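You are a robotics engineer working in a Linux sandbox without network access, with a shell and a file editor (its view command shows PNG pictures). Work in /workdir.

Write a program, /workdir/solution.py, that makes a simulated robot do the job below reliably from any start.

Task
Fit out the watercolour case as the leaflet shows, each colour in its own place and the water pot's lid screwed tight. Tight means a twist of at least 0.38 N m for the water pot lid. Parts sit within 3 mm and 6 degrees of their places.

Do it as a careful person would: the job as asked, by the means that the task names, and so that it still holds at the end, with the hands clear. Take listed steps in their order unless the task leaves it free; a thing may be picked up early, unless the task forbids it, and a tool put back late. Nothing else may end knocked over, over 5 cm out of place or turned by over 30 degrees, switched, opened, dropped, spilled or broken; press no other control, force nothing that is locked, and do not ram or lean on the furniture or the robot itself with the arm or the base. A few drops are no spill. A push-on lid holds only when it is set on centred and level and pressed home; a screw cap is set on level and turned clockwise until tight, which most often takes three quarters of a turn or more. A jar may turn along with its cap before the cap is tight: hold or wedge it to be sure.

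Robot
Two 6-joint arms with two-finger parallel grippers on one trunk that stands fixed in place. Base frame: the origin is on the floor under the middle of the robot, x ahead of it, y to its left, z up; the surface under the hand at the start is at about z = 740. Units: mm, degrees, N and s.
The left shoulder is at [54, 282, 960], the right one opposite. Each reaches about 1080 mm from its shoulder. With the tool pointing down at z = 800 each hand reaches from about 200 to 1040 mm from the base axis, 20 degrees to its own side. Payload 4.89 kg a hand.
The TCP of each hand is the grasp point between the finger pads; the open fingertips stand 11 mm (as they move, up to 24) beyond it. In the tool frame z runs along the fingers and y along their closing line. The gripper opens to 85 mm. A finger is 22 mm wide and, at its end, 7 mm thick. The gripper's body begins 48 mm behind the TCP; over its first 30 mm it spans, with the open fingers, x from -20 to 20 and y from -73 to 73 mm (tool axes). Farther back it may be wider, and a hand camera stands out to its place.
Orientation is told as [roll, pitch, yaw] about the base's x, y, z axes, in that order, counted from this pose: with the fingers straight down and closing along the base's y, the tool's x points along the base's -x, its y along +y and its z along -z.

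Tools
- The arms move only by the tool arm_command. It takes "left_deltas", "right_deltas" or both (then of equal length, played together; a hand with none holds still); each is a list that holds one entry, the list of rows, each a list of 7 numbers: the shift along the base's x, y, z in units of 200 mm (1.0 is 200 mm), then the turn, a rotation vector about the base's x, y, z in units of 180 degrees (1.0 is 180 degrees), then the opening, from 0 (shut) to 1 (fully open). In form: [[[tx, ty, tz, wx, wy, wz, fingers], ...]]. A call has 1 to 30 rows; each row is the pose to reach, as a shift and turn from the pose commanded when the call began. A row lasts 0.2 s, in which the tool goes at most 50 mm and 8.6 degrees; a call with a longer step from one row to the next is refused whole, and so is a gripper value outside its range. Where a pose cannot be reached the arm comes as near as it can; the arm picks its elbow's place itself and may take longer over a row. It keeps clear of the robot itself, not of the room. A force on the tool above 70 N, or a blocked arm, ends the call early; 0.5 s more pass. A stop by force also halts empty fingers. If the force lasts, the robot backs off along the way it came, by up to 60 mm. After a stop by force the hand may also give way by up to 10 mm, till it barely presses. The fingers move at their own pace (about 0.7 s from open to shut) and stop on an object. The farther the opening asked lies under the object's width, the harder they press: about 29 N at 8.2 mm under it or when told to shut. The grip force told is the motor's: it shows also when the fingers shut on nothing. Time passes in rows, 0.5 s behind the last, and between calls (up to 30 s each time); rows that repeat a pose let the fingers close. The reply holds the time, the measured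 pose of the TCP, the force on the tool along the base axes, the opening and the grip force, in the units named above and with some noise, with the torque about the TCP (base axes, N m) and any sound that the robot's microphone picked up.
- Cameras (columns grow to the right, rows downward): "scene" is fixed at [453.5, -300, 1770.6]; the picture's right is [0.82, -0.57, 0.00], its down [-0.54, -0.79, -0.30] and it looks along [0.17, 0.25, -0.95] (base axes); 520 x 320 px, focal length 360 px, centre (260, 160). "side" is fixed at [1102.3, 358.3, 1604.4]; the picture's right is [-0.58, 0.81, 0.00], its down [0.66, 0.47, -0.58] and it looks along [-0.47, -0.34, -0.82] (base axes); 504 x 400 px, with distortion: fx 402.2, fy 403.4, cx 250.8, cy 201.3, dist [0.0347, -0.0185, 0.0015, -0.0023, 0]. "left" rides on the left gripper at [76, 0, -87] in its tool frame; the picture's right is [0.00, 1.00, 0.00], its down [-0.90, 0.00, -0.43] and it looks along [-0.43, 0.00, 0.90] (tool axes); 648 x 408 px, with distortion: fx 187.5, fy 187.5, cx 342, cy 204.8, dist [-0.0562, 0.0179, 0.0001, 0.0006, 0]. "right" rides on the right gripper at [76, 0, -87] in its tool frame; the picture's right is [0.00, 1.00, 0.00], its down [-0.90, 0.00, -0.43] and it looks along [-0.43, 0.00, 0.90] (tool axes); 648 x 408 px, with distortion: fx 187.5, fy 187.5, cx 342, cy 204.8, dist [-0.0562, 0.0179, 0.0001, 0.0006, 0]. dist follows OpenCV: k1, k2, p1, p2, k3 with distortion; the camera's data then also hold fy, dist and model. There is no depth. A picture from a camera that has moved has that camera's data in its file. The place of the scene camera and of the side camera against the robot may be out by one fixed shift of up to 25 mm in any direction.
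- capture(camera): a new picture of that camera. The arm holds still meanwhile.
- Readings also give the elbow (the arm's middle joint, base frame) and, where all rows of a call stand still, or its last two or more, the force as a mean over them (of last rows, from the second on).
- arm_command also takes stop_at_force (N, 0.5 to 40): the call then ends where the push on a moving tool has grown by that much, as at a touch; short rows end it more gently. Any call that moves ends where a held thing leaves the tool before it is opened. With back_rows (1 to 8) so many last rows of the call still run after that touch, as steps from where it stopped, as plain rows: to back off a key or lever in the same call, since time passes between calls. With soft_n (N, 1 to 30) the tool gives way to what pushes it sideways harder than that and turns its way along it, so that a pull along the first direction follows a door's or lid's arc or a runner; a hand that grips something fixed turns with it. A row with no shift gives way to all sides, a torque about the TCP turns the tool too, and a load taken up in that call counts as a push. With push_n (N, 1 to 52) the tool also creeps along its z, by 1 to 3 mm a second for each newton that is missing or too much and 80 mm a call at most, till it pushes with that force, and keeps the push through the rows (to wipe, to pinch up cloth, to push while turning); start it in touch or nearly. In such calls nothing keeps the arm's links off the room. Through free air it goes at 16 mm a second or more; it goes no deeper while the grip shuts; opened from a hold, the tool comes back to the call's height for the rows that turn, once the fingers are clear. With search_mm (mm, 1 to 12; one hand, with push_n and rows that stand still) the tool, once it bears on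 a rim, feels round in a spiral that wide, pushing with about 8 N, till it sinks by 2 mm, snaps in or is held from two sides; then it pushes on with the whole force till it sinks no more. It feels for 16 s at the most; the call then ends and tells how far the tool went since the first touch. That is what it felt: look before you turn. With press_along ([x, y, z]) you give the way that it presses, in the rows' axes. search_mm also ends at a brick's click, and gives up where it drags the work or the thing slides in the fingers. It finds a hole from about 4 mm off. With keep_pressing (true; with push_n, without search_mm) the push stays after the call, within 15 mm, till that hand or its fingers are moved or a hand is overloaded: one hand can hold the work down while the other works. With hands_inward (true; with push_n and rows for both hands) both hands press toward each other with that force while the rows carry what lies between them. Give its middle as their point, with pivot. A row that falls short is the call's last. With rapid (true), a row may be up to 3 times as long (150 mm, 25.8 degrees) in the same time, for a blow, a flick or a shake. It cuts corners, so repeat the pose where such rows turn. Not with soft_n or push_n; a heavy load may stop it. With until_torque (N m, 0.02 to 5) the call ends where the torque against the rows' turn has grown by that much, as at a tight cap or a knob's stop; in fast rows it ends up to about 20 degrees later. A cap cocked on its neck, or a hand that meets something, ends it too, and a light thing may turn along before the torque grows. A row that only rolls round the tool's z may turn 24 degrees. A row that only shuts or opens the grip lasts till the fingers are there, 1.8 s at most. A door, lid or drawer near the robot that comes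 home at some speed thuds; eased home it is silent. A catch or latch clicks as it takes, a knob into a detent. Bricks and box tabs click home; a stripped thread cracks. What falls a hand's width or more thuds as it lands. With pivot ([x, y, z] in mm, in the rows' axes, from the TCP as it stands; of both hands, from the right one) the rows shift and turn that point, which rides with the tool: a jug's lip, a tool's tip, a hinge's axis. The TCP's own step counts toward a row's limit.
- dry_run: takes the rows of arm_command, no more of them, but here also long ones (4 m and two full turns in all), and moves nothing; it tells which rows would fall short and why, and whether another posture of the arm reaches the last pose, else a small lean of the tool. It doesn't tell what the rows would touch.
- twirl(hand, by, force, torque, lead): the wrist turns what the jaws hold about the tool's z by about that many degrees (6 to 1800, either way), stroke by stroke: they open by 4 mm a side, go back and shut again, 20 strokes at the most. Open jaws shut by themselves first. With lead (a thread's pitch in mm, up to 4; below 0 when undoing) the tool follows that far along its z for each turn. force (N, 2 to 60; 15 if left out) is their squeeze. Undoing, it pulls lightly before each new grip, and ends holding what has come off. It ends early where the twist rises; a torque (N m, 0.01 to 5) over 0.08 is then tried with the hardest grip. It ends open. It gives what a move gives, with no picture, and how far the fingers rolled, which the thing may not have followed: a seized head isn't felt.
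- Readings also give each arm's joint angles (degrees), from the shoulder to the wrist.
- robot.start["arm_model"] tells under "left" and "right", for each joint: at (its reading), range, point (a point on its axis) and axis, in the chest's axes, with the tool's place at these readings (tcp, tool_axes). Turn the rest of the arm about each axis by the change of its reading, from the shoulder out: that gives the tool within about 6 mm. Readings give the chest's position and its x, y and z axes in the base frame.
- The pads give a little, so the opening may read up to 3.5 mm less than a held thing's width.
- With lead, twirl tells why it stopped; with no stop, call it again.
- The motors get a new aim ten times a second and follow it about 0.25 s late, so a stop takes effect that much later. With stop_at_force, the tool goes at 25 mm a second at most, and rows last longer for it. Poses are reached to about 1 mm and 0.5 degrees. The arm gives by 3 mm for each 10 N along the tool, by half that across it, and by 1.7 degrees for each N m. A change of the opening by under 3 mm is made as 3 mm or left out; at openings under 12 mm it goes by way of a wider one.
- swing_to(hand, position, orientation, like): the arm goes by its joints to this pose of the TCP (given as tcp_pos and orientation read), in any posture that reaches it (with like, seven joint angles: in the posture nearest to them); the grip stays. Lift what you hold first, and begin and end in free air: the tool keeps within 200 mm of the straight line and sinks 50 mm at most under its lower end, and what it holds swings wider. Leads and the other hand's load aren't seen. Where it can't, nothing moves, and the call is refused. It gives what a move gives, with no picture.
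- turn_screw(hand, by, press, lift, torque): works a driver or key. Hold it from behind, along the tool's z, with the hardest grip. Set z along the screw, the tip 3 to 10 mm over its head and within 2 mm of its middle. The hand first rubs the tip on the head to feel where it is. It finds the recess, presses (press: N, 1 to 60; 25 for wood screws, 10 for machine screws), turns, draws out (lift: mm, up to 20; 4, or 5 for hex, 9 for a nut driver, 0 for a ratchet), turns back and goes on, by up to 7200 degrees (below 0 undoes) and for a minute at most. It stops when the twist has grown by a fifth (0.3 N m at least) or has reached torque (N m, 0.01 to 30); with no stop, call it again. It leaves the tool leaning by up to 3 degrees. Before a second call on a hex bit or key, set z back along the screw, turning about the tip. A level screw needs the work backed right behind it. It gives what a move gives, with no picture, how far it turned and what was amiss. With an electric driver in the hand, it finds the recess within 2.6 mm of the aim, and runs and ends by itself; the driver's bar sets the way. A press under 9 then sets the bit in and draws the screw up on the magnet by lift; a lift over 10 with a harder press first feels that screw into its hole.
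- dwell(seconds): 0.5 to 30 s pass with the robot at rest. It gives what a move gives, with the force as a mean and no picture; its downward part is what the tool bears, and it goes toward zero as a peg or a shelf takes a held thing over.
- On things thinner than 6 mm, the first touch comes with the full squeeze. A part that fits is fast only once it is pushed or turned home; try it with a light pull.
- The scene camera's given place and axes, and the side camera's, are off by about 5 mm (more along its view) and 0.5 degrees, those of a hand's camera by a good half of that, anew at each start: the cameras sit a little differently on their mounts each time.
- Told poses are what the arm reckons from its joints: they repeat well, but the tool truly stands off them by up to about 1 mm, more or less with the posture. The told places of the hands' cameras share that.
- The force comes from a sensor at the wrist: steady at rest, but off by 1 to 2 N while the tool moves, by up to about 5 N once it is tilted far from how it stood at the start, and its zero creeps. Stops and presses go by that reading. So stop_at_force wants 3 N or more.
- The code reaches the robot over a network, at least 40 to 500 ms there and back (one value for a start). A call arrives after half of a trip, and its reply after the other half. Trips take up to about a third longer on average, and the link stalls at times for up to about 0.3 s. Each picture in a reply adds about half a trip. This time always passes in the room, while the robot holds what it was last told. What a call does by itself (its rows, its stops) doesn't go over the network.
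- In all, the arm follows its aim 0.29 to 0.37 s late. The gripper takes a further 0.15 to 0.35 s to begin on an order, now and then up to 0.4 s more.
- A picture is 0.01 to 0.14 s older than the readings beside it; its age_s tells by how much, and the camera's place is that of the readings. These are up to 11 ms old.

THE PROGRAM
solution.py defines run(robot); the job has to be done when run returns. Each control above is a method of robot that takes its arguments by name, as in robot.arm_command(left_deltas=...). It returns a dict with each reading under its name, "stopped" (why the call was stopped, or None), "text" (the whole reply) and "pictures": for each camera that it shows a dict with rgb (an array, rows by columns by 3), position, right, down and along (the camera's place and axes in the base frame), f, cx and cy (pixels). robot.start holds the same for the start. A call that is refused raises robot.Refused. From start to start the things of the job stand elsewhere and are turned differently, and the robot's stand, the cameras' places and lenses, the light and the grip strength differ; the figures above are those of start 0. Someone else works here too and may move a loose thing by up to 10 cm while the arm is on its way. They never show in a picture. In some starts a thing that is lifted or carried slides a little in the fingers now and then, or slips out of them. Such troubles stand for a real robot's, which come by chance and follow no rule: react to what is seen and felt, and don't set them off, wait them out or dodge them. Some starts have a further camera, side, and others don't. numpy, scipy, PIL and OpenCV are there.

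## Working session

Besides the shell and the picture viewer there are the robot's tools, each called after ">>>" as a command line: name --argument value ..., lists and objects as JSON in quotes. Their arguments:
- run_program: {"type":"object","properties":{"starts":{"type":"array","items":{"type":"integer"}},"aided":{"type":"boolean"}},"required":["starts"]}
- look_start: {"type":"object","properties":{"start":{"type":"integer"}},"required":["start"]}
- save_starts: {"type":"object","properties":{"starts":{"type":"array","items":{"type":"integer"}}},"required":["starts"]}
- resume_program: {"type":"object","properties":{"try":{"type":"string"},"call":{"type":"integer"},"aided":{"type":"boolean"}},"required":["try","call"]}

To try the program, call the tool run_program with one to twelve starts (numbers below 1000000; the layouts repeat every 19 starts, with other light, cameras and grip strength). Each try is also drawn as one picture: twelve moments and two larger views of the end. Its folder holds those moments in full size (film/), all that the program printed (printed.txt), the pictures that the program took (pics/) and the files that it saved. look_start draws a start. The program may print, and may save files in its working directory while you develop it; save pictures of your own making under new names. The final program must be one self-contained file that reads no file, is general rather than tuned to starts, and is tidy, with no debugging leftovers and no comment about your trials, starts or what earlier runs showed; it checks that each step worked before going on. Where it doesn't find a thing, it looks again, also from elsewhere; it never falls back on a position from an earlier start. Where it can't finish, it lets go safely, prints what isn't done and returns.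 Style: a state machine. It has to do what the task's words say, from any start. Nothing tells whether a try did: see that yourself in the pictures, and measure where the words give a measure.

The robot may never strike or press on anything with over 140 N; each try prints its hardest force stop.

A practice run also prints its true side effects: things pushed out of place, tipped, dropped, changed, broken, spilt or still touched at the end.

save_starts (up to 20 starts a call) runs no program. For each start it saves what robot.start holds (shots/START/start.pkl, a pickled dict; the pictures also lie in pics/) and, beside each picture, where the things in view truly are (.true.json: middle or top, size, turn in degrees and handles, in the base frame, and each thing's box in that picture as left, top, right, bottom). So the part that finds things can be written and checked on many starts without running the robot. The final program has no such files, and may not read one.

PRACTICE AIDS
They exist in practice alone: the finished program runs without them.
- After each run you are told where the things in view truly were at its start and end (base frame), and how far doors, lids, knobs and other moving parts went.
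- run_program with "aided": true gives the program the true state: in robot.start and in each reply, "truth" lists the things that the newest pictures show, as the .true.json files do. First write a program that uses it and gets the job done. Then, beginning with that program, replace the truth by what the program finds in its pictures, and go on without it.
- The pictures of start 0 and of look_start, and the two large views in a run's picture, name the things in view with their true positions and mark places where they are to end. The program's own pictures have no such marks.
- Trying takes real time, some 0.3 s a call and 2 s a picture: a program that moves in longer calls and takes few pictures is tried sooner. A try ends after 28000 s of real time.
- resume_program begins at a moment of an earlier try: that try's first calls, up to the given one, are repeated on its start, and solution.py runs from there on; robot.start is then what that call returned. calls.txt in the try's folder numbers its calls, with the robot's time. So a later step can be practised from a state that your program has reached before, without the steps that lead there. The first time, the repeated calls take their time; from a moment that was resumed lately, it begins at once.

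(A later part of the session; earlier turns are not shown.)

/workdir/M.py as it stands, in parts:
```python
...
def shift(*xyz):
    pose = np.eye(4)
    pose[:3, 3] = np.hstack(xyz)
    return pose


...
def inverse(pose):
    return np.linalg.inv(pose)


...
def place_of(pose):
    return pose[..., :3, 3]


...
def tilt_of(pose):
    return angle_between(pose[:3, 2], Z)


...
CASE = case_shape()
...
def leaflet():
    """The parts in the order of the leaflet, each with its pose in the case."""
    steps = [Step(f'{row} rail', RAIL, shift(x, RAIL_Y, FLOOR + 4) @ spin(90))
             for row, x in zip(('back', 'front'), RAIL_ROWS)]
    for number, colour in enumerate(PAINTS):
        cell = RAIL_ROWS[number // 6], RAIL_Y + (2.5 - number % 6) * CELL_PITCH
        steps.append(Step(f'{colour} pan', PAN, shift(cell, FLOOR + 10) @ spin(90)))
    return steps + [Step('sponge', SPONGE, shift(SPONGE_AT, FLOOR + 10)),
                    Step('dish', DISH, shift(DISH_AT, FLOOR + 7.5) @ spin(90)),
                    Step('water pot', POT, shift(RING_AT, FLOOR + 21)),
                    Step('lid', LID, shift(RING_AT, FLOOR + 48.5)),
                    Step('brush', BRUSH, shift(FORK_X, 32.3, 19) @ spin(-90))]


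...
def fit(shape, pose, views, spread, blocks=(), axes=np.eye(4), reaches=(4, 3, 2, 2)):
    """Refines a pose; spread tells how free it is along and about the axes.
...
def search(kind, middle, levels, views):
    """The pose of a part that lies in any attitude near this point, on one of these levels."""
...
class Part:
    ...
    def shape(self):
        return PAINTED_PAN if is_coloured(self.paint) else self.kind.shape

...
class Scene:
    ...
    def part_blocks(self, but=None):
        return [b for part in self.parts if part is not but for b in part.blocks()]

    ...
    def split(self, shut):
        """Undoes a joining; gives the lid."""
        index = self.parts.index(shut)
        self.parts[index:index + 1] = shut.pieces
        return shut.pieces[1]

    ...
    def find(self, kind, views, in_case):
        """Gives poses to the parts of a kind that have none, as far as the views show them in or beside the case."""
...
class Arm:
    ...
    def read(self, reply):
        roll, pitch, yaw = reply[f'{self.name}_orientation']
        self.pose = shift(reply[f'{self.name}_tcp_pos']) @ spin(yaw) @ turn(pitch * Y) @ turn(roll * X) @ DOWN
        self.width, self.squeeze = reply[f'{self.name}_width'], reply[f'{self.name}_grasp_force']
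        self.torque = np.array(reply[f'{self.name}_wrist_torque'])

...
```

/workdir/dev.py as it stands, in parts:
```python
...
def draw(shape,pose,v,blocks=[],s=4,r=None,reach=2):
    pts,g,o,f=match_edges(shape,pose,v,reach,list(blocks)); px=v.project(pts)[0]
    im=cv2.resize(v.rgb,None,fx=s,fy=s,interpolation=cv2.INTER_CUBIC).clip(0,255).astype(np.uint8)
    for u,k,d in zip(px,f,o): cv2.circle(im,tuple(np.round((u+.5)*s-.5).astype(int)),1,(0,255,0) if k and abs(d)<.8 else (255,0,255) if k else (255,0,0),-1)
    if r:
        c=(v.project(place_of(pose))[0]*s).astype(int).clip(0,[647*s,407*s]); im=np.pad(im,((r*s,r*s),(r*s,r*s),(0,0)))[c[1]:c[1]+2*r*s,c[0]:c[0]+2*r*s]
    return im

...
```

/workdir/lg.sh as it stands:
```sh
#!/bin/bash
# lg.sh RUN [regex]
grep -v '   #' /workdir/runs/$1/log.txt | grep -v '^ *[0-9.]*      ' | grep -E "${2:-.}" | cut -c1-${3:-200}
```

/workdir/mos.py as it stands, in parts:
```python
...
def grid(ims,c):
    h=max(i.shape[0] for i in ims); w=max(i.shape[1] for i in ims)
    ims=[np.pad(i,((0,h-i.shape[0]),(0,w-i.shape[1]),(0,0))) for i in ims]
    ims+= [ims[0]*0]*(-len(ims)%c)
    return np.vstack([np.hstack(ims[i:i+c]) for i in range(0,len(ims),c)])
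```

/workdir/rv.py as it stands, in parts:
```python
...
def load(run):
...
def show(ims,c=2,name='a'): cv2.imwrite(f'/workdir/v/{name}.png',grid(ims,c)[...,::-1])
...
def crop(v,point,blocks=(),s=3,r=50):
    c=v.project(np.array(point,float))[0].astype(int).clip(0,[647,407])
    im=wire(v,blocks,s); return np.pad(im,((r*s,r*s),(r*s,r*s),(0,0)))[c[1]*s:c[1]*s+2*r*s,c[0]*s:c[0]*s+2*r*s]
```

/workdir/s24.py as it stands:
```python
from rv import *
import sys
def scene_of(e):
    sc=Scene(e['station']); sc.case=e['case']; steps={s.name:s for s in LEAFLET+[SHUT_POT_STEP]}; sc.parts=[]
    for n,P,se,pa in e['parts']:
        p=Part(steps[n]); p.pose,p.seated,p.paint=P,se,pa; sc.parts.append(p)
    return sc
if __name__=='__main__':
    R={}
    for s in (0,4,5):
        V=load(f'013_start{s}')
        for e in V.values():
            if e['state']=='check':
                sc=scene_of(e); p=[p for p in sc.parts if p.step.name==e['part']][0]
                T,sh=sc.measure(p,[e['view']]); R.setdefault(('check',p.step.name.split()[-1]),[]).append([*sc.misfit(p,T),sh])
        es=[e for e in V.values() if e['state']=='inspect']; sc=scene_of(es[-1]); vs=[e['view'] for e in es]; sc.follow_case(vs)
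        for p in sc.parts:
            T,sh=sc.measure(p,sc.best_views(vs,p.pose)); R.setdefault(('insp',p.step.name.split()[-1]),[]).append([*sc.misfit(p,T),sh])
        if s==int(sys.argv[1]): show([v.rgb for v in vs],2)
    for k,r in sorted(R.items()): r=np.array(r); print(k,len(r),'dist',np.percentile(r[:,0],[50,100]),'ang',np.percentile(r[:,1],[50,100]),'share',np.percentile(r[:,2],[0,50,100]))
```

```bash
cd /workdir && export OMP_NUM_THREADS=1 && cat > s35.py <<'E'
from s24 import *
V=load('019_start16')
es=[e for e in V.values() if e['part']=='water pot']
print([(e['n'],e['state']) for e in es][:30])
ims=[]
for e in es[:24]:
    P=dict((n,p) for n,p,_,_ in e['parts'])['water pot']
    if e['state'] in('take','bring'): P=e['tool']@inverse(e['plan'][0])
    if P is None: P=shift(900,-470,760)
    im=crop(e['view'],place_of(P),(),2,53); cv2.putText(im,'%d %s'%(e['n'],e['state']),(3,12),0,.45,(0,255,0),1); ims.append(im)
show(ims,6)
E
python s35.py
```

```text
[(451, 'look'), (453, 'look'), (455, 'look'), (457, 'look'), (467, 'seek'), (469, 'seek'), (471, 'seek'), (473, 'seek'), (475, 'look'), (477, 'look'), (481, 'take'), (484, 'bring'), (497, 'seek'), (499, 'seek'), (501, 'seek'), (503, 'seek'), (505, 'look'), (507, 'look'), (509, 'seek'), (511, 'seek'), (513, 'seek'), (515, 'seek'), (517, 'seek'), (519, 'seek'), (521, 'seek'), (523, 'seek'), (526, 'seek'), (528, 'seek'), (530, 'seek'), (532, 'seek')]
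```

View /workdir/v/a.png

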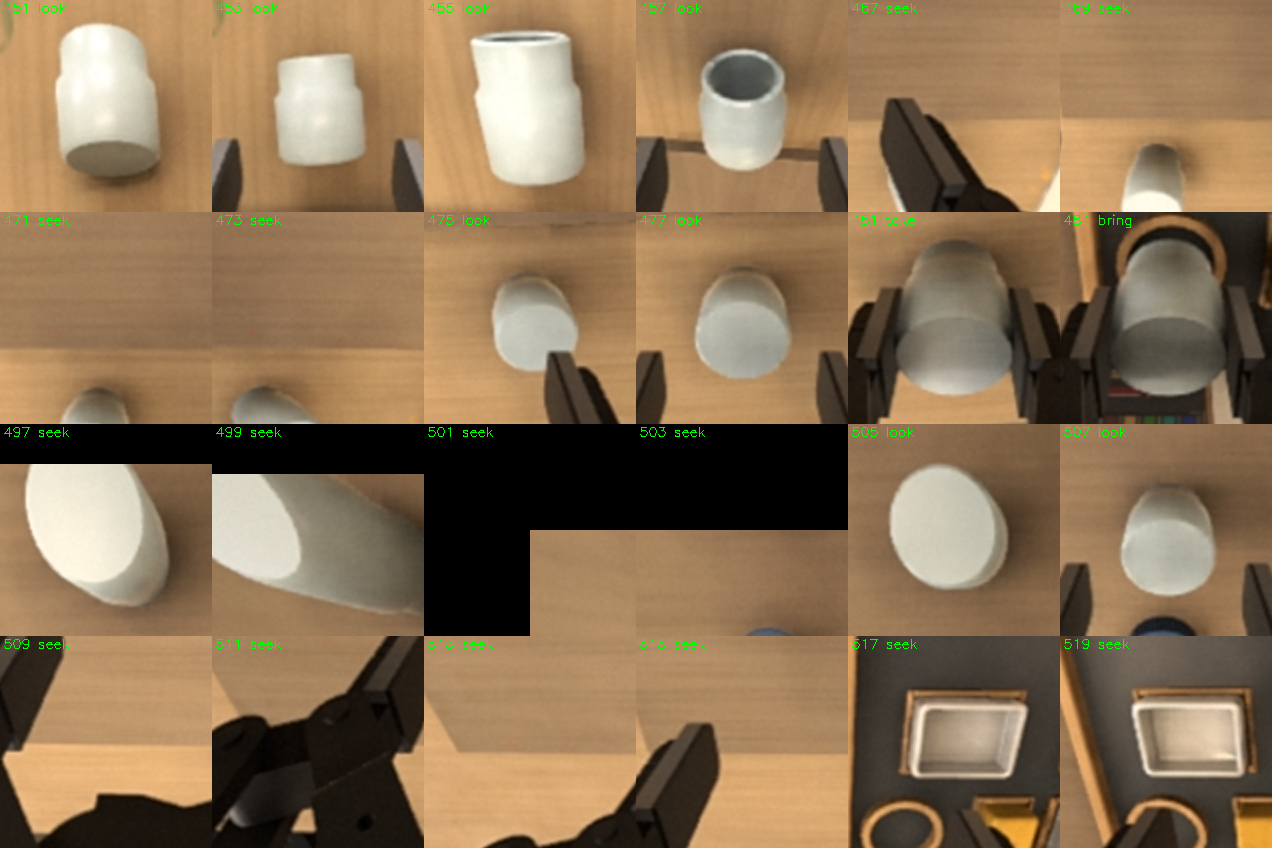

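```bash
cd /workdir && export OMP_NUM_THREADS=1 && python - <<'E'
import re,glob
for f in sorted(glob.glob('runs/01[89]_start*/log.txt')):
    part=None; L=open(f).read().split('\n')
    for i,l in enumerate(L):
        m=re.match(r' *[\d.]+ bring (.*) cpu',l)
        if m: part=m[1]
        m=re.match(r' *([\d.]+)   held (\S+) (\S+) (?:TRUE .* e\[(.*)\] t(\d+))?',l)
        if m:
            e=[float(x) for x in m[4].split()] if m[4] else None
            nxt=next((x for x in L[i+1:i+12] if 'height' in x or 'SETBACK' in x),'')
            h=float(nxt.split()[-1]) if 'height' in nxt else None
            big=lambda s: s!='None' and abs(float(s))>3
            if big(m[2]) or big(m[3]) or e and (max(map(abs,e))>1.9 or int(m[5])>3) or h is not None and abs(h)>1.6:
                print(f[5:-8],m[1],part,'held',m[2],m[3],'e',e,'t',m[5],'|',nxt[8:40])
E
```

```text
018_start13 101.6 back rail held -0.2 0.6 e [0.0, 0.1, 0.5] t 2 |  height 2.4
018_start13 949.7 shut water pot held None 2.8 e None t None |  height 6.5
019_start10 556.8 brown pan held 0.4 None e [0.5, 0.4, 0.7] t 0 |  height 2.1
019_start11 284.1 yellow pan held 0.6 1.3 e [0.5, 0.3, 1.6] t 1 |  height 3.2
019_start11 354.5 red pan held 0.4 0.8 e [0.1, 0.6, 0.8] t 0 |  height 3.2
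019_start11 422.9 purple pan held 1.6 3.1 e [-0.4, -1.5, 3.0] t 0 |  height 2.4
019_start11 512.3 green pan held 1.1 None e [0.4, -0.8, 2.6] t 0 |  height 3.8
019_start11 612.6 brown pan held 1.4 1.1 e [0.3, 0.2, 0.5] t 0 |  height 2.9
019_start11 648.6 black pan held 2.2 2.2 e [0.4, 0.6, -0.1] t 0 |  height 4.1
019_start11 1021.1 brush held -0.6 -0.7 e None t None |  height 3.7
019_start12 96.8 back rail held 0.6 1.5 e [0.2, -1.5, -0.7] t 0 |  height 3.7
019_start15 116.6 back rail held 0.6 0.7 e [-0.6, -0.2, -0.0] t 1 |  height 3.1
019_start15 480.7 green pan held 0.4 0.5 e [-0.1, 0.4, 0.3] t 0 |  height 1.9
019_start15 510.1 beige pan held None -11.5 e [-0.2, -0.1, -0.0] t 0 |  height -0.3
019_start15 596.6 sponge held -10.7 None e None t None |  height 3.9
019_start16 136.1 front rail held 0.1 -0.2 e [-0.2, 1.0, 1.7] t 0 |  height 2.5
019_start16 216.5 white pan held -0.3 None e [-0.2, 0.5, -0.6] t 0 |  height 2.8
019_start16 514.4 beige pan held 0.0 -10.0 e [-0.4, 0.8, -0.3] t 1 |  SETBACK it slid in the fingers
019_start16 641.5 sponge held -10.3 None e None t None |  height 4.3
019_start16 669.6 dish held 1.2 2.6 e [-0.5, 1.1, 3.1] t 0 |  height 4.0
019_start16 728.6 dish held 1.2 1.9 e [-0.8, 0.8, 0.8] t 0 |  height 2.0
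019_start16 787.4 water pot held None None e None t None |  height 7.0
019_start17 169.5 front rail held 0.3 0.2 e [0.2, -1.6, 0.5] t 0 |  height 2.7
019_start17 356.0 red pan held 0.3 None e [-0.8, -0.3, 0.8] t 1 |  height 2.2
019_start17 385.0 pink pan held -0.4 -0.7 e [-0.4, 1.4, 0.7] t 3 |  height 2.2
019_start17 562.3 beige pan held 0.4 -10.7 e [-1.0, -0.2, -0.1] t 1 |  SETBACK it slid in the fingers
019_start17 686.9 sponge held -9.9 0.8 e None t None |  SETBACK it slid in the fingers
019_start17 751.3 dish held 0.8 1.7 e [-0.5, 0.1, -0.0] t 1 |  height 3.1
019_start17 1024.8 shut water pot held None 1.1 e None t None |  height 4.2
019_start18 100.8 back rail held None 1.5 e None t None |  height 4.1
019_start18 1506.5 shut water pot held None 0.5 e None t None |  height 3.6
019_start18 1606.8 sponge held None None e None t None |  height 3.5
019_start6 346.9 orange pan held -0.7 0.2 e [0.2, 0.0, 0.3] t 0 |  height 2.3
019_start6 575.4 brown pan held 0.3 None e [0.0, 0.6, 0.7] t 0 |  height 2.1
019_start6 951.8 shut water pot held None 0.3 e None t None |  height 2.5
019_start7 297.5 white pan held -0.2 -9.9 e [0.0, -0.6, 0.3] t 0 |  SETBACK it slid in the fingers
019_start7 332.7 white pan held -0.7 None e [-0.1, 0.3, 0.6] t 1 |  height 1.8
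019_start7 405.2 orange pan held -0.2 None e [0.2, -0.3, 0.1] t 2 |  height 1.7
019_start7 521.6 blue pan held -0.4 -0.4 e [-0.5, -0.1, 0.1] t 1 |  height 2.4
019_start7 637.0 beige pan held -0.4 None e [-0.2, -0.2, 0.3] t 13 |  height 2.3
019_start7 727.1 sponge held None None e None t None |  height 4.0
019_start7 1148.2 shut water pot held None -0.9 e None t None |  height 2.9
019_start8 408.6 yellow pan held 0.6 -10.0 e [0.1, -0.8, -0.3] t 1 |  SETBACK it slid in the fingers
019_start8 588.3 purple pan held 0.1 0.2 e [0.3, 0.2, 0.2] t 1 |  height 2.0
019_start8 763.7 black pan held -0.4 -0.6 e [0.5, -0.2, -0.7] t 1 |  height 2.4
019_start8 1102.2 shut water pot held None 3.6 e None t None |  height 7.4
```

```bash
cd /workdir && ./lg.sh 019_start18 'seen|SETBACK|held|height|NOTSE' 170 | grep -B2 -A2 SETBACK | cut -c1-150 | grep -v '^--'
```

```text
 100.8   held None 1.5  case (714.8 40.4 748.8|t0.0 y-0.2)
 104.9   height 4.1
 125.2   SETBACK it does not go into its seat
 133.7   height 3.2
 160.1   seen (655.3 -227.0 752.8|t0.0 y89.8) 0.75 TRUE pan rail e[ 0.3  0.  -0.2] t0 y-90.0 plan right True (655.3 -227.0 773.6|t0.0 h89.8) > (759.9 
 181.4   height 0.5
 208.0   seen (579.9 -245.0 752.8|t0.0 y89.9) 0.70 TRUE pan rail e[-0.1 -0.  -0.2] t0 y-90.0 plan right True (579.9 -245.0 773.6|t0.0 h-90.1) > (699.0
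 219.8   SETBACK the case is not where it was
 233.3   height -0.0
 255.8   seen (580.1 -170.0 752.8|t0.0 y-89.9) 0.76 TRUE pan rail e[ 0.1 -1.  -0.2] t0 y90.0 plan left True (580.1 -170.0 773.6|t0.0 h90.1) > (699.1 9
 589.6   height -0.2
 597.5   seen (732.8 387.0 755.8|t0.0 y153.6) 0.74 TRUE orange paint pan e[-0.2 -0.  -0.2] t0 y-27.0 plan left True (732.8 387.0 778.8|t0.0 h-26.4) > 
 605.9   SETBACK stopped in row 6 (left hand): the held thing left the tool; the commanded pose is now the measured one
 621.9   seen (732.8 386.9 755.8|t0.0 y153.9) 0.73 TRUE orange paint pan e[-0.2 -0.1 -0.2] t0 y-26.0 plan left True (732.8 386.9 778.8|t0.0 h-26.1) > 
 633.9   held -0.4 0.9 TRUE orange paint pan e[-0.2  0.1 -0.3] t0 y-90.0 case (714.9 40.6 748.8|t0.0 y0.2)
 691.6   height -0.2
 700.5   seen (669.3 523.8 746.8|t0.0 y50.6) 0.69 TRUE pink paint pan e[-0.7 -0.2 -0.2] t0 y51.0 plan left True (669.3 523.8 769.8|t0.0 h-129.4) > (76
 711.9   SETBACK stopped in row 12 (left hand): the held thing left the tool; the commanded pose is now the measured one
 731.6   seen (749.8 243.1 755.8|t0.0 y88.1) 0.74 TRUE pink paint pan e[-0.2  0.1 -0.2] t0 y89.0 plan left True (749.8 243.1 778.8|t0.0 h88.1) > (760.
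 742.4   held 1.1 0.6 TRUE pink paint pan e[-0.2  0.5  0.1] t0 y91.0 case (714.8 40.3 748.8|t0.0 y0.1)
 900.1   height 0.6
 909.1   seen (548.2 221.6 755.8|t0.0 y170.1) 0.78 TRUE brown paint pan e[ 0.2 -0.4 -0.2] t0 y-10.0 plan left True (548.2 221.6 778.8|t0.0 h-9.9) > (6
 921.5   SETBACK stopped in row 16 (left hand): the held thing left the tool; the commanded pose is now the measured one
 934.9   SETBACK no way to take it
 950.1   SETBACK no way to take it
 967.0   SETBACK it is not where it was seen
1019.2   SETBACK no way to take it
1032.5   SETBACK no way to take it
1039.6   SETBACK no way to take it
1050.0   SETBACK no way to take it
1104.4   SETBACK no way to take it
1128.1   seen (697.9 52.5 769.5|t13.4 y78.7) 0.69 TRUE brown paint pan e[-0.1  0.5 -0.5] t17 y-102.0 plan right True (698.0 58.2 793.4|t13.4 h78.7) > 
1137.8   held 0.7 0.2 TRUE brown paint pan e[-0.1  0.8 -0.1] t3 y-91.0 case (714.8 40.1 748.8|t0.0 y-0.1)
1606.8   held None None  case (715.4 40.2 748.8|t0.0 y-0.1)
1611.1   height 3.5
1619.2   SETBACK it does not go into its seat
1626.6   height 2.7
1642.1   seen (755.4 -191.3 758.8|t0.0 y0.7) 0.56  plan right True (755.4 -191.3 781.1|t0.0 h0.7) > (761.2 -16.2 789.1|t0.0 h-0.1) w26/40
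1675.3   NOTSEATED sponge 4
1682.7   seen (762.0 -15.8 767.6|t11.3 y-0.8) 0.71  plan left False (762.1 -16.2 787.1|t1.3 h-90.8) > (751.9 -189.6 778.0|t10.0 h-30.0) w40/54
1692.9   SETBACK the grip missed
1715.1   seen (761.8 -16.1 766.0|t8.2 y0.3) 0.73  plan right False (761.9 -17.2 785.4|t3.2 h90.3) > (756.5 -191.3 778.2|t5.0 h-0.0) w40/54
1725.0   seen (761.3 -16.3 766.8|t0.0 y0.1) 0.63  plan right False (761.3 -14.6 786.1|t5.0 h90.1) > (756.5 -191.3 778.2|t5.0 h-0.0) w40/54
```

```bash
cd /workdir && export OMP_NUM_THREADS=1 && python - <<'E'
import re,glob
for f in sorted(glob.glob('runs/01[89]_start*/log.txt')):
    part=None; L=open(f).read().split('\n')
    for i,l in enumerate(L):
        m=re.match(r' *[\d.]+ seat (.*) cpu',l)
        if m: part=m[1]
        if 'search_mm' in l:
            pos=lambda s:[float(x) for x in re.search(r' o\d+ \[(.*?)\]',s)[1].split(',')]
            a,b=pos(L[i-2]),pos(l); h=float(L[i-1].split()[-1]); dt=float(l.split()[0])-float(L[i-1].split()[0])
            print(f[7:-8],l.split()[0],part,'h %.1f -> %.1f'%(h,h+b[2]-a[2]),'dxy %.1f %.1f'%(b[0]-a[0],b[1]-a[1]),'dt %.0f'%dt,l[l.find('stopped'):][30:90] if 'stopped' in l else '-')
E
awk '$1>=905 && $1<=985' runs/019_start7/log.txt | grep -v '      ' | cut -c1-150 | sed 's/stopped in.*/STOP/' | grep -A60 set_lid_on | head -34
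```

```text
8_start13 961.3 shut water pot h 6.5 -> 0.4 dxy 2.7 -0.4 dt 8  it sank and bears again, or is held from two sides; the com
9_start11 295.3 yellow pan h 3.2 -> 1.3 dxy -2.2 0.5 dt 6 it sank and bears again, or is held from two sides; the comm
9_start11 367.1 red pan h 3.2 -> 0.4 dxy -1.9 0.7 dt 7 it sank and bears again, or is held from two sides; the comm
9_start11 524.2 green pan h 3.8 -> 2.3 dxy -2.1 1.0 dt 7 it sank and bears again, or is held from two sides; the comm
9_start11 624.8 brown pan h 2.9 -> 0.0 dxy 0.0 2.3 dt 7 it sank and bears again, or is held from two sides; the comm
9_start11 662.2 black pan h 4.1 -> 0.1 dxy -0.7 1.8 dt 8 it sank and bears again, or is held from two sides; the comm
9_start11 1043.8 brush h 3.7 -> 1.8 dxy 0.5 -1.9 dt 18 -
9_start12 107.7 back rail h 3.7 -> -0.8 dxy -1.5 -1.2 dt 7  it sank and bears again, or is held from two sides; the com
9_start15 130.3 back rail h 3.1 -> -0.2 dxy -0.6 0.3 dt 9  it sank and bears again, or is held from two sides; the com
9_start15 608.8 sponge h 3.9 -> -2.4 dxy -1.5 -0.4 dt 7  it sank and bears again, or is held from two sides; the com
9_start16 228.1 white pan h 2.8 -> 0.1 dxy -2.1 0.9 dt 7 it sank and bears again, or is held from two sides; the comm
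9_start16 650.7 sponge h 4.3 -> 0.3 dxy -1.6 -1.0 dt 6  it sank and bears again, or is held from two sides; the com
9_start16 690.6 dish h 4.0 -> 3.8 dxy -1.0 1.3 dt 17 -
9_start16 807.7 water pot h 7.0 -> 5.1 dxy -0.1 -2.9 dt 17 -
9_start17 180.0 front rail h 2.7 -> 0.3 dxy -1.4 -1.1 dt 5  it sank and bears again, or is held from two sides; the com
9_start17 774.3 dish h 3.1 -> 0.2 dxy -1.7 0.6 dt 18 -
9_start17 1047.4 shut water pot h 4.2 -> 1.6 dxy 3.7 0.4 dt 18 -
9_start18 122.4 back rail h 4.1 -> 3.5 dxy 0.1 0.9 dt 18 -
9_start18 1617.5 sponge h 3.5 -> 2.7 dxy -1.4 -1.9 dt 6  it sank and bears again, or is held from two sides; the com
9_start7 742.1 sponge h 4.0 -> -1.7 dxy 0.6 5.0 dt 10 it sank and bears again, or is held from two sides; the comm
9_start8 1117.2 shut water pot h 7.4 -> 0.9 dxy 2.6 2.5 dt 11  it sank and bears again, or is held from two sides; the com
 973.6 set_lid_on lid cpu23
 975.6    #494 r 2  o31 [712.3, -124.4, 842.7] [-0.4, 0.0, 109.5] F [-0.1, 0.7, 0.1] T [-0.12, -0.03, 0.02] w 40.5 37.7  
 976.8    #495 r 1  o31 [712.4, -124.4, 842.8] [-0.4, 0.0, 109.5] F [-0.1, 0.8, 0.2] T [-0.13, -0.04, 0.02] w 40.5 38.3  
 978.0    #496 r 1  o31 [712.4, -124.4, 842.7] [-0.4, 0.0, 109.5] F [0.0, 0.9, 0.0] T [-0.13, -0.02, 0.02] w 40.5 37.8  
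 979.1    #497 r 1  o31 [712.4, -124.4, 842.7] [-0.4, 0.0, 109.5] F [-0.2, 0.7, 0.0] T [-0.11, -0.05, 0.03] w 40.5 37.7  
 980.4    #498 r 1  o31 [712.4, -124.4, 842.7] [-0.4, 0.0, 109.5] F [-0.2, 0.7, -0.1] T [-0.1, -0.05, 0.03] w 40.5 37.9  
 981.7    #499 r 2  o31 [712.3, -124.6, 829.2] [-0.4, 0.0, 109.5] F [0.3, 0.5, 0.4] T [-0.08, 0.01, 0.04] w 40.5 38.1  
 984.4    #500 r 15 {'stop_at_force': 4} o31 [712.2, -124.6, 824.5] [-0.4, 0.0, 109.5] F [0.1, 0.5, 1.0] T [-0.09, -0.01, 0.03] w 40.5 38.1 STOP
```

```bash
cd /workdir && ./lg.sh 019_start11 'held|height|  case' 150 | awk '{$1="";print}' | cut -c1-125 | paste - - | cut -c1-200| head -24; awk '$1>=984 && $1<=1075' runs/019_start7/log.txt | grep -v '      ' | grep -E "push_n|stop_at|^ *[0-9.]+ [a-z]| o0 " | cut -c1-150 | sed 's/stopped in.*/STOP/' | head -40
```

```text
 case (715.2 40.0 749.1|t0.0 y0.2) mounts [array([3.2, 0.9, 0.1]), array([ 0.2, -2.5, 0.7])]	 held -0.3 -0.1 TRUE pan rail e[0.4 0.2 0.2] t1 y90.0 case (714.9 40.3 749.1|t0.0 y0.2)
 height 0.1	 case (715.1 39.7 749.1|t0.0 y0.2) mounts [array([3.2, 0.9, 0.1]), array([ 0.2, -2.5, 0.7])]
 held -0.4 -0.2 TRUE pan rail e[ 0.9 -1. 0.2] t0 y-89.0 case (715.5 39.8 749.1|t0.0 y0.3)	 height 0.3
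 case (715.2 39.9 749.1|t0.0 y0.2) mounts [array([3.2, 0.9, 0.1]), array([ 0.2, -2.5, 0.7])]	 held 0.6 0.6 TRUE white paint pan e[-0.1 -0.8 0.2] t1 y91.0 case (715.9 39.2 749.1|t0.0 y0.3)
 height 0.4	 held 0.6 1.3 TRUE yellow paint pan e[0.5 0.3 1.6] t1 y90.0 case (715.2 39.3 749.1|t0.0 y-0.1)
 height 3.2	 held -0.8 -0.8 TRUE orange paint pan e[-0.4 -0.7 -1.6] t3 y90.0 case (714.9 39.8 749.1|t0.0 y0.4)
 height -1.1	 held 0.4 0.8 TRUE red paint pan e[0.1 0.6 0.8] t0 y90.0 case (715.7 40.2 749.1|t0.0 y0.3)
 height 3.2	 held 1.3 1.5 TRUE pink paint pan e[-0.2 -1. 0.1] t0 y-90.0 case (715.3 39.7 749.1|t0.0 y0.2)
 height -0.5	 held 1.6 3.1 TRUE purple paint pan e[-0.4 -1.5 3. ] t0 y90.0 case (715.5 39.5 749.1|t0.0 y0.2)
 height 2.4	 held 0.7 0.4 TRUE blue paint pan e[-0.4 -0. 0.9] t0 y-90.0 case (716.0 40.6 749.1|t0.0 y0.2)
 height 0.3	 held 0.7 2.0 TRUE teal paint pan e[ 0.3 -0.1 1.5] t1 y91.0 case (716.1 40.1 749.1|t0.0 y0.4)
 height 1.6	 held 1.1 None TRUE green paint pan e[ 0.4 -0.8 2.6] t0 y90.0 case (715.9 39.2 749.1|t0.0 y0.3)
 height 3.8	 held 0.6 -2.5 TRUE beige paint pan e[-0.2 -0. 0.4] t1 y90.0 case (715.5 40.1 749.1|t0.0 y0.1)
 height -0.2	 height -0.0
 held 1.4 1.1 TRUE brown paint pan e[0.3 0.2 0.5] t0 y-89.0 case (714.5 39.9 749.1|t0.0 y0.4)	 height 2.9
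 held 2.2 2.2 TRUE black paint pan e[ 0.4 0.6 -0.1] t0 y90.0 case (714.6 39.5 749.1|t0.0 y0.4)	 height 4.1
 held None -0.9 case (715.6 40.2 749.0|t0.0 y0.1)	 height 0.2
 held 0.3 0.4 TRUE china mixing dish e[-0.2 0.1 0.7] t0 y-90.0 case (714.5 39.8 749.0|t0.0 y0.2)	 height 0.6
 held 0.1 0.1 case (715.1 39.9 749.0|t0.0 y0.1)	 height 0.3
 held -1.7 -0.6 case (714.8 39.2 749.0|t0.0 y0.2)	 held None -0.1 case (715.0 39.8 749.0|t0.0 y0.1)
 height 0.6	 held -0.6 -0.7 case (714.9 40.4 749.0|t0.0 y0.2)
 height 3.7	 case (715.1 39.7 749.0|t0.0 y0.3) mounts [array([3.2, 0.9, 0.1]), array([ 0.2, -2.5, 0.7])]
 984.4    #500 r 15 {'stop_at_force': 4} o31 [712.2, -124.6, 824.5] [-0.4, 0.0, 109.5] F [0.1, 0.5, 1.0] T [-0.09, -0.01, 0.03] w 40.5 38.1 STOP
 986.6    #501 r 6 {'push_n': 12} o31 [712.7, -124.3, 824.1] [-0.1, 0.1, 109.5] F [-1.7, 0.0, 10.6] T [-0.16, 0.18, 0.04] w 40.5 38.4  
 993.8    #505 r 15 {'stop_at_force': 4} o31 [711.0, -124.7, 819.9] [-0.2, 0.1, 110.0] F [-0.4, 0.5, 1.3] T [-0.09, -0.04, 0.03] w 40.5 38.1 stopped i
 996.0    #506 r 6 {'push_n': 12} o31 [711.3, -124.8, 819.6] [-0.2, 0.0, 110.0] F [-0.7, 1.3, 12.5] T [-0.13, 0.13, 0.02] w 40.5 38.4  
 997.2 start_thread lid cpu23
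1002.2    #508 r 20 {'push_n': 10} o31 [711.4, -124.4, 818.1] [0.7, 0.1, -39.8] F [-1.5, 3.1, 10.2] T [-0.02, 0.1, 0.06] w 40.5 38.6  
1004.8    #509 r 8 {'push_n': 10} o31 [711.4, -124.8, 817.7] [0.8, 0.4, -100.1] F [1.0, 2.9, 9.7] T [-0.08, -0.06, 0.03] w 40.5 38.8  
1006.0 lift_pot lid cpu23
1008.4 clamp_pot shut water pot cpu23
1027.4    #515 l 26 {'stop_at_force': 6} o56 [690.5, -231.1, 847.2] [0.6, -65.0, -35.7] F [-0.2, 2.2, 2.8] T [0.11, 0.34, -0.17] w 56.0 0.0  
1029.4    #516 l 2  o0 [691.0, -230.3, 847.4] [0.6, -65.1, -35.7] F [0.4, 4.0, 2.7] T [0.1, 0.34, -0.19] w 37.6 44.9  
1029.4 tighten shut water pot cpu23
1035.8    #519 r 2  o0 [705.1, -241.2, 893.3] [0.0, 0.0, 170.0] F [0.0, 0.2, 0.1] T [-0.08, 0.0, 0.02] w 40.9 44.2  
1040.0    #520 r 16 {'until_torque': 0.15} o0 [704.6, -241.5, 893.1] [-0.1, -0.4, 100.2] F [-1.6, -1.6, -0.7] T [-0.02, -0.02, 0.03] w 40.9 44.2  
1047.2    #523 r 2  o0 [704.9, -241.3, 893.8] [-0.1, -0.1, 169.9] F [0.1, -0.6, 0.4] T [-0.1, 0.03, 0.0] w 40.9 43.7  
1051.5    #524 r 16 {'until_torque': 0.15} o0 [704.7, -241.3, 893.4] [-0.2, -0.2, 100.0] F [-2.0, -1.5, -0.2] T [0.18, -0.09, 0.05] w 40.9 43.9  
1058.2    #527 r 2  o0 [704.6, -241.4, 893.5] [-0.2, -0.3, 170.1] F [0.1, 0.0, 0.2] T [-0.07, 0.01, 0.03] w 40.9 44.5  
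1062.5    #528 r 16 {'until_torque': 0.15} o0 [704.6, -241.5, 893.0] [-0.4, -0.4, 100.0] F [-2.3, -1.9, 0.0] T [0.08, -0.06, 0.05] w 40.9 44.4  
1069.7    #531 r 2  o0 [705.5, -241.0, 893.0] [0.3, 0.0, 170.0] F [-0.3, -0.3, 0.4] T [-0.16, -0.02, 0.01] w 40.9 44.3  
1073.8    #532 r 16 {'until_torque': 0.15} o0 [705.4, -241.3, 892.8] [-0.1, -0.3, 100.1] F [-1.2, -2.4, 0.1] T [0.0, -0.07, 0.04] w 40.9 44.1  
```

```bash
cd /workdir && awk '$1>=850 && $1<=972' runs/019_start7/log.txt | grep -v '       ' | grep -E "push_n|stop_at|^ *[0-9.]+ [a-z]| o0 |held|seen|SETB" | cut -c1-140 | sed 's/stopped in.*/STOP/' | head -40; grep -E 'seen.*(yellow|red|brown|black) paint' runs/019_start11/log.txt | cut -c1-220
```

```text
 855.0   held -0.0 1.1  case (666.1 -10.1 749.1|t0.0 y-0.4)
 855.0 set_lid_on lid cpu21
 865.4    #448 r 15 {'stop_at_force': 4} o31 [711.6, -124.5, 825.6] [0.2, 0.1, 109.6] F [0.0, 0.7, 0.9] T [-0.1, 0.01, 0.02] w 41.2 41.1 sto
 867.6    #449 r 6 {'push_n': 12} o31 [712.1, -124.3, 820.8] [0.2, 0.4, 109.6] F [-1.7, 0.3, 11.3] T [-0.29, 0.04, 0.0] w 41.2 40.8  
 868.8 start_thread lid cpu21
 873.8    #451 r 20 {'push_n': 10} o31 [712.0, -124.1, 820.9] [-0.1, -0.1, -40.4] F [-1.2, 2.1, 9.1] T [0.09, 0.04, 0.05] w 41.2 41.4  
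 876.4    #452 r 8 {'push_n': 10} o31 [711.9, -123.8, 820.8] [0.2, -0.2, -100.3] F [-0.1, 2.0, 8.9] T [0.0, -0.1, 0.04] w 41.2 41.6  
 877.6 lift_pot lid cpu21
 880.0 clamp_pot shut water pot cpu21
 899.1    #458 l 26 {'stop_at_force': 6} o56 [691.2, -231.1, 847.8] [0.3, -64.9, -35.3] F [-0.1, 1.8, 2.9] T [0.14, 0.35, -0.16] w 56.4 0.0 
 901.3    #459 l 2  o0 [691.0, -231.4, 847.7] [0.3, -65.0, -35.3] F [-0.2, 2.4, 2.7] T [0.09, 0.33, -0.2] w 0.0 29.1  
 901.3   SETBACK the pot does not hang on it
 901.3 recover lid cpu21
 902.7    #460 r 2  o0 [705.1, -241.1, 894.4] [0.2, 0.0, 135.0] F [0.1, 0.9, -0.4] T [-0.14, 0.0, 0.01] w 41.2 40.6  
 913.5    #464 r 1  o0 [705.1, -241.1, 894.4] [0.2, 0.0, 135.0] F [0.0, 0.8, -0.5] T [-0.12, -0.03, 0.0] w 41.2 40.8  
 913.5 bring lid cpu21
 918.3    #465 r 19  o0 [704.7, -241.2, 799.5] [0.2, 0.0, 15.1] F [-0.4, 0.8, 0.4] T [-0.11, -0.08, 0.02] w 41.2 40.6  
 918.3 lay lid cpu21
 919.7    #466 r 2  o0 [705.0, -241.4, 792.3] [0.2, 0.0, 15.1] F [-0.1, 0.5, 0.2] T [-0.09, -0.05, 0.04] w 41.2 40.8  
 923.2    #467 r 14 {'stop_at_force': 4} o0 [705.4, -241.1, 776.2] [0.2, 0.0, 15.1] F [-0.2, 0.7, 0.9] T [-0.13, -0.04, 0.01] w 41.2 41.7 st
 927.0 seek lid cpu21
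 936.0 look lid cpu23
 942.4   seen (705.4 -241.8 755.6|t0.0 y30.5) 0.64  plan right True (705.4 -241.8 774.4|t0.0 h0.5) > (711.2 -123.9 824.4|t0.0 h109.8) w41/55
 942.4 take lid cpu23
 950.8    #483 r 12 {'stop_at_force': 6} o55 [705.9, -241.8, 774.5] [-0.1, -0.1, 90.2] F [0.1, 0.8, -0.1] T [-0.11, -0.03, 0.02] w 54.7 0.0 
 964.6    #488 r 12 {'stop_at_force': 6} o55 [705.2, -242.1, 774.6] [0.1, -0.1, 0.7] F [0.4, 0.8, 0.0] T [-0.14, 0.03, 0.03] w 54.7 0.1  
 969.1 bring lid cpu23
 270.3   seen (561.8 210.1 756.1|t0.0 y115.0) 0.64 TRUE yellow paint pan e[-0.2  0.1  0.1] t0 y115.0 plan left True (561.8 210.1 779.1|t0.0 h115.0) > (760.4 134.0 790.1|t0.0 h90.3) w30/44
 339.1   seen (798.3 507.8 747.1|t0.0 y11.0) 0.71 TRUE red paint pan e[-0.7 -0.2  0.1] t0 y-169.0 plan left True (796.2 507.4 771.5|t5.0 h11.0) > (759.6 84.7 791.5|t5.0 h-89.6) w30/44
 566.0   seen (785.1 436.6 756.1|t0.0 y124.3) 0.70 TRUE brown paint pan e[ 0.1 -0.4  0.1] t0 y124.0 plan left False (783.4 435.4 779.6|t5.0 h-145.7) > (756.1 381.2 779.6|t5.0 h0.2) w19/33
 598.4   seen (755.4 381.4 756.1|t0.0 y-90.1) 0.64 TRUE brown paint pan e[0.4 0.4 0.1] t0 y-90.0 plan left True (755.4 381.4 779.1|t0.0 h89.9) > (699.4 56.6 790.1|t0.0 h90.1) w30/44
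 635.0   seen (713.1 296.5 756.1|t0.0 y97.1) 0.59 TRUE black paint pan e[0.1 0.5 0.1] t0 y97.0 plan left True (713.1 296.5 779.1|t0.0 h97.1) > (698.5 30.3 790.1|t0.0 h90.4) w30/44
```

```bash
cd /workdir && export OMP_NUM_THREADS=1 && cat > s36.py <<'E'
from s24 import *
V=load('019_start18'); es=list(V.values())
e=[e for e in es if e['part']=='front rail' and e['state']=='bring'][0]; sc=scene_of(e)
print(fit(CASE,sc.case,[e['view']],[5,5,.01,.01,.01,3],sc.part_blocks())[1])
a=cv2.resize(draw(CASE,sc.case,e['view'],sc.part_blocks(),s=2),(636,424))
ims=[]
b=[e for e in es if e['part']=='brown pan' and e['state']=='seek']
for e in b[:3]: ims.append(crop(e['view'],[698,52,769],(),3,35)[:210,:210])
for e in b[4:8:2]:
    for n,P,_,_ in e['parts']:
        if n=='brown pan' and P is not None: print(e['n'],place_of(P),tilt_of(P))
    for t in e['truth'] or []:
        if 'brown' in t['name']: print(t)
sp=[e for e in es if e['n']>900 and e['state'] in('look','seek','check','bring')]
print([(e['n'],e['state'],e['part']) for e in sp if e['state']!='seek'])
for e in sp[::3]+sp[-3:]:
    im=crop(e['view'],[761,-16,770],(),3,35)[:210,:210].copy(); cv2.putText(im,'%d %s'%(e['n'],e['state']),(3,12),0,.45,(0,255,0),1); ims.append(im)
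ims=[np.pad(i,((0,212-i.shape[0]),(0,212-i.shape[1]),(0,0))) for i in ims]
g=grid(ims[:18],6); a=np.pad(a,((0,0),(0,g.shape[1]-a.shape[1]),(0,0)))
cv2.imwrite('v/a.png',np.vstack([a,g])[...,::-1])
E
python s36.py; awk '$1>=1590' runs/019_start18/log.txt | grep -v '   #' | grep -v '      [a-z]* [pr]a[ni]' | cut -c1-130 | grep -v 'cpu' | head -60
```

```text
0.33050386319362385
565 [820.78 -95.46 745.95] 102.38593298770921
{'name': 'brown paint pan', 'centre': [698.0, 52.0, 770.0], 'size': [19.0, 30.0, 14.0], 'yaw': -102.0, 'tilt': 17, 'foot_top_z': [760.0, 780.0]}
569 [820.78 -95.46 745.95] 102.38593298770921
{'name': 'brown paint pan', 'centre': [698.0, 52.0, 770.0], 'size': [19.0, 30.0, 14.0], 'yaw': -102.0, 'tilt': 17, 'foot_top_z': [760.0, 780.0]}
[(906, 'bring', 'brush'), (911, 'check', 'brush'), (922, 'look', 'sponge'), (924, 'look', 'sponge'), (926, 'look', 'sponge'), (928, 'look', 'sponge'), (940, 'look', 'sponge'), (942, 'look', 'sponge'), (949, 'bring', 'sponge'), (969, 'look', 'sponge'), (971, 'look', 'sponge'), (978, 'bring', 'sponge'), (983, 'check', 'sponge'), (994, 'look', 'sponge'), (996, 'look', 'sponge'), (1012, 'look', 'sponge'), (1014, 'look', 'sponge'), (1017, 'look', 'sponge'), (1019, 'look', 'sponge')]
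1594.3   seen (756.1 -191.4 758.8|t0.0 y60.2) 0.74  plan right True (756.1 -191.4 781.1|t0.0 h60.2) > (761.5 -16.5 789.1|t0.0 h0.1
1606.8   held None None  case (715.4 40.2 748.8|t0.0 y-0.1)
1611.1   height 3.5
1619.2   SETBACK it does not go into its seat
1626.6   height 2.7
1637.0   case (715.3 40.2 748.8|t0.0 y-0.1) mounts [array([ 0.2, -0.4, -4. ]), array([-1.2,  0.6,  1.4])]
1637.0      sponge (754.7 -189.5 758.8|t0.0 y0.6) 0.61  
1637.0      dish (698.1 -48.0 764.3|t0.0 y89.9) 0.69  S
1637.0      shut water pot (761.1 -74.1 779.3|t0.0 y-170.7) 0.00  S
1637.0      brush (651.3 72.6 767.8|t0.0 y-90.1) 0.88  S
1642.1   seen (755.4 -191.3 758.8|t0.0 y0.7) 0.56  plan right True (755.4 -191.3 781.1|t0.0 h0.7) > (761.2 -16.2 789.1|t0.0 h-0.1)
1653.8   held None 0.4  case (715.2 40.1 748.8|t0.0 y-0.1)
1658.8   height 0.4
1675.3   NOTSEATED sponge 4
1675.3   case (715.4 39.7 748.8|t0.0 y0.0) mounts [array([ 0.2, -0.4, -4. ]), array([-1.2,  0.6,  1.4])]
1675.3      sponge (760.6 -15.9 767.2|t9.6 y0.9) 0.62  
1675.3      dish (698.5 -48.5 764.3|t0.0 y90.0) 0.69  S
1675.3      shut water pot (761.5 -74.4 779.3|t0.0 y-170.6) 0.00  S
1675.3      brush (651.4 72.0 767.8|t0.0 y-90.0) 0.88  S
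1682.7   seen (762.0 -15.8 767.6|t11.3 y-0.8) 0.71  plan left False (762.1 -16.2 787.1|t1.3 h-90.8) > (751.9 -189.6 778.0|t10.0 h-
1692.9   SETBACK the grip missed
1707.3   case (715.4 39.8 748.8|t0.0 y-0.1) mounts [array([ 0.2, -0.4, -4. ]), array([-1.2,  0.6,  1.4])]
1707.3      sponge (761.7 -16.0 766.1|t7.5 y1.0) 0.67  
1707.3      dish (698.3 -48.4 764.3|t0.0 y89.9) 0.69  S
1707.3      shut water pot (761.2 -74.5 779.3|t0.0 y-170.7) 0.00  S
1707.3      brush (651.5 72.2 767.8|t0.0 y-90.1) 0.88  S
1715.1   seen (761.8 -16.1 766.0|t8.2 y0.3) 0.73  plan right False (761.9 -17.2 785.4|t3.2 h90.3) > (756.5 -191.3 778.2|t5.0 h-0.0
1725.0   seen (761.3 -16.3 766.8|t0.0 y0.1) 0.63  plan right False (761.3 -14.6 786.1|t5.0 h90.1) > (756.5 -191.3 778.2|t5.0 h-0.0
1738.7   case (715.6 39.8 748.8|t0.0 y0.0) mounts [array([ 0.2, -0.4, -4. ]), array([-1.2,  0.6,  1.4])]
1738.7      sponge (761.6 -16.2 766.8|t0.0 y0.2) 0.63  S
1738.7      dish (698.7 -48.4 764.3|t0.0 y90.0) 0.69  S
1738.7      shut water pot (761.7 -74.4 779.3|t0.0 y-170.6) 0.00  S
1738.7      brush (651.6 72.1 767.8|t0.0 y-90.0) 0.88  S
```

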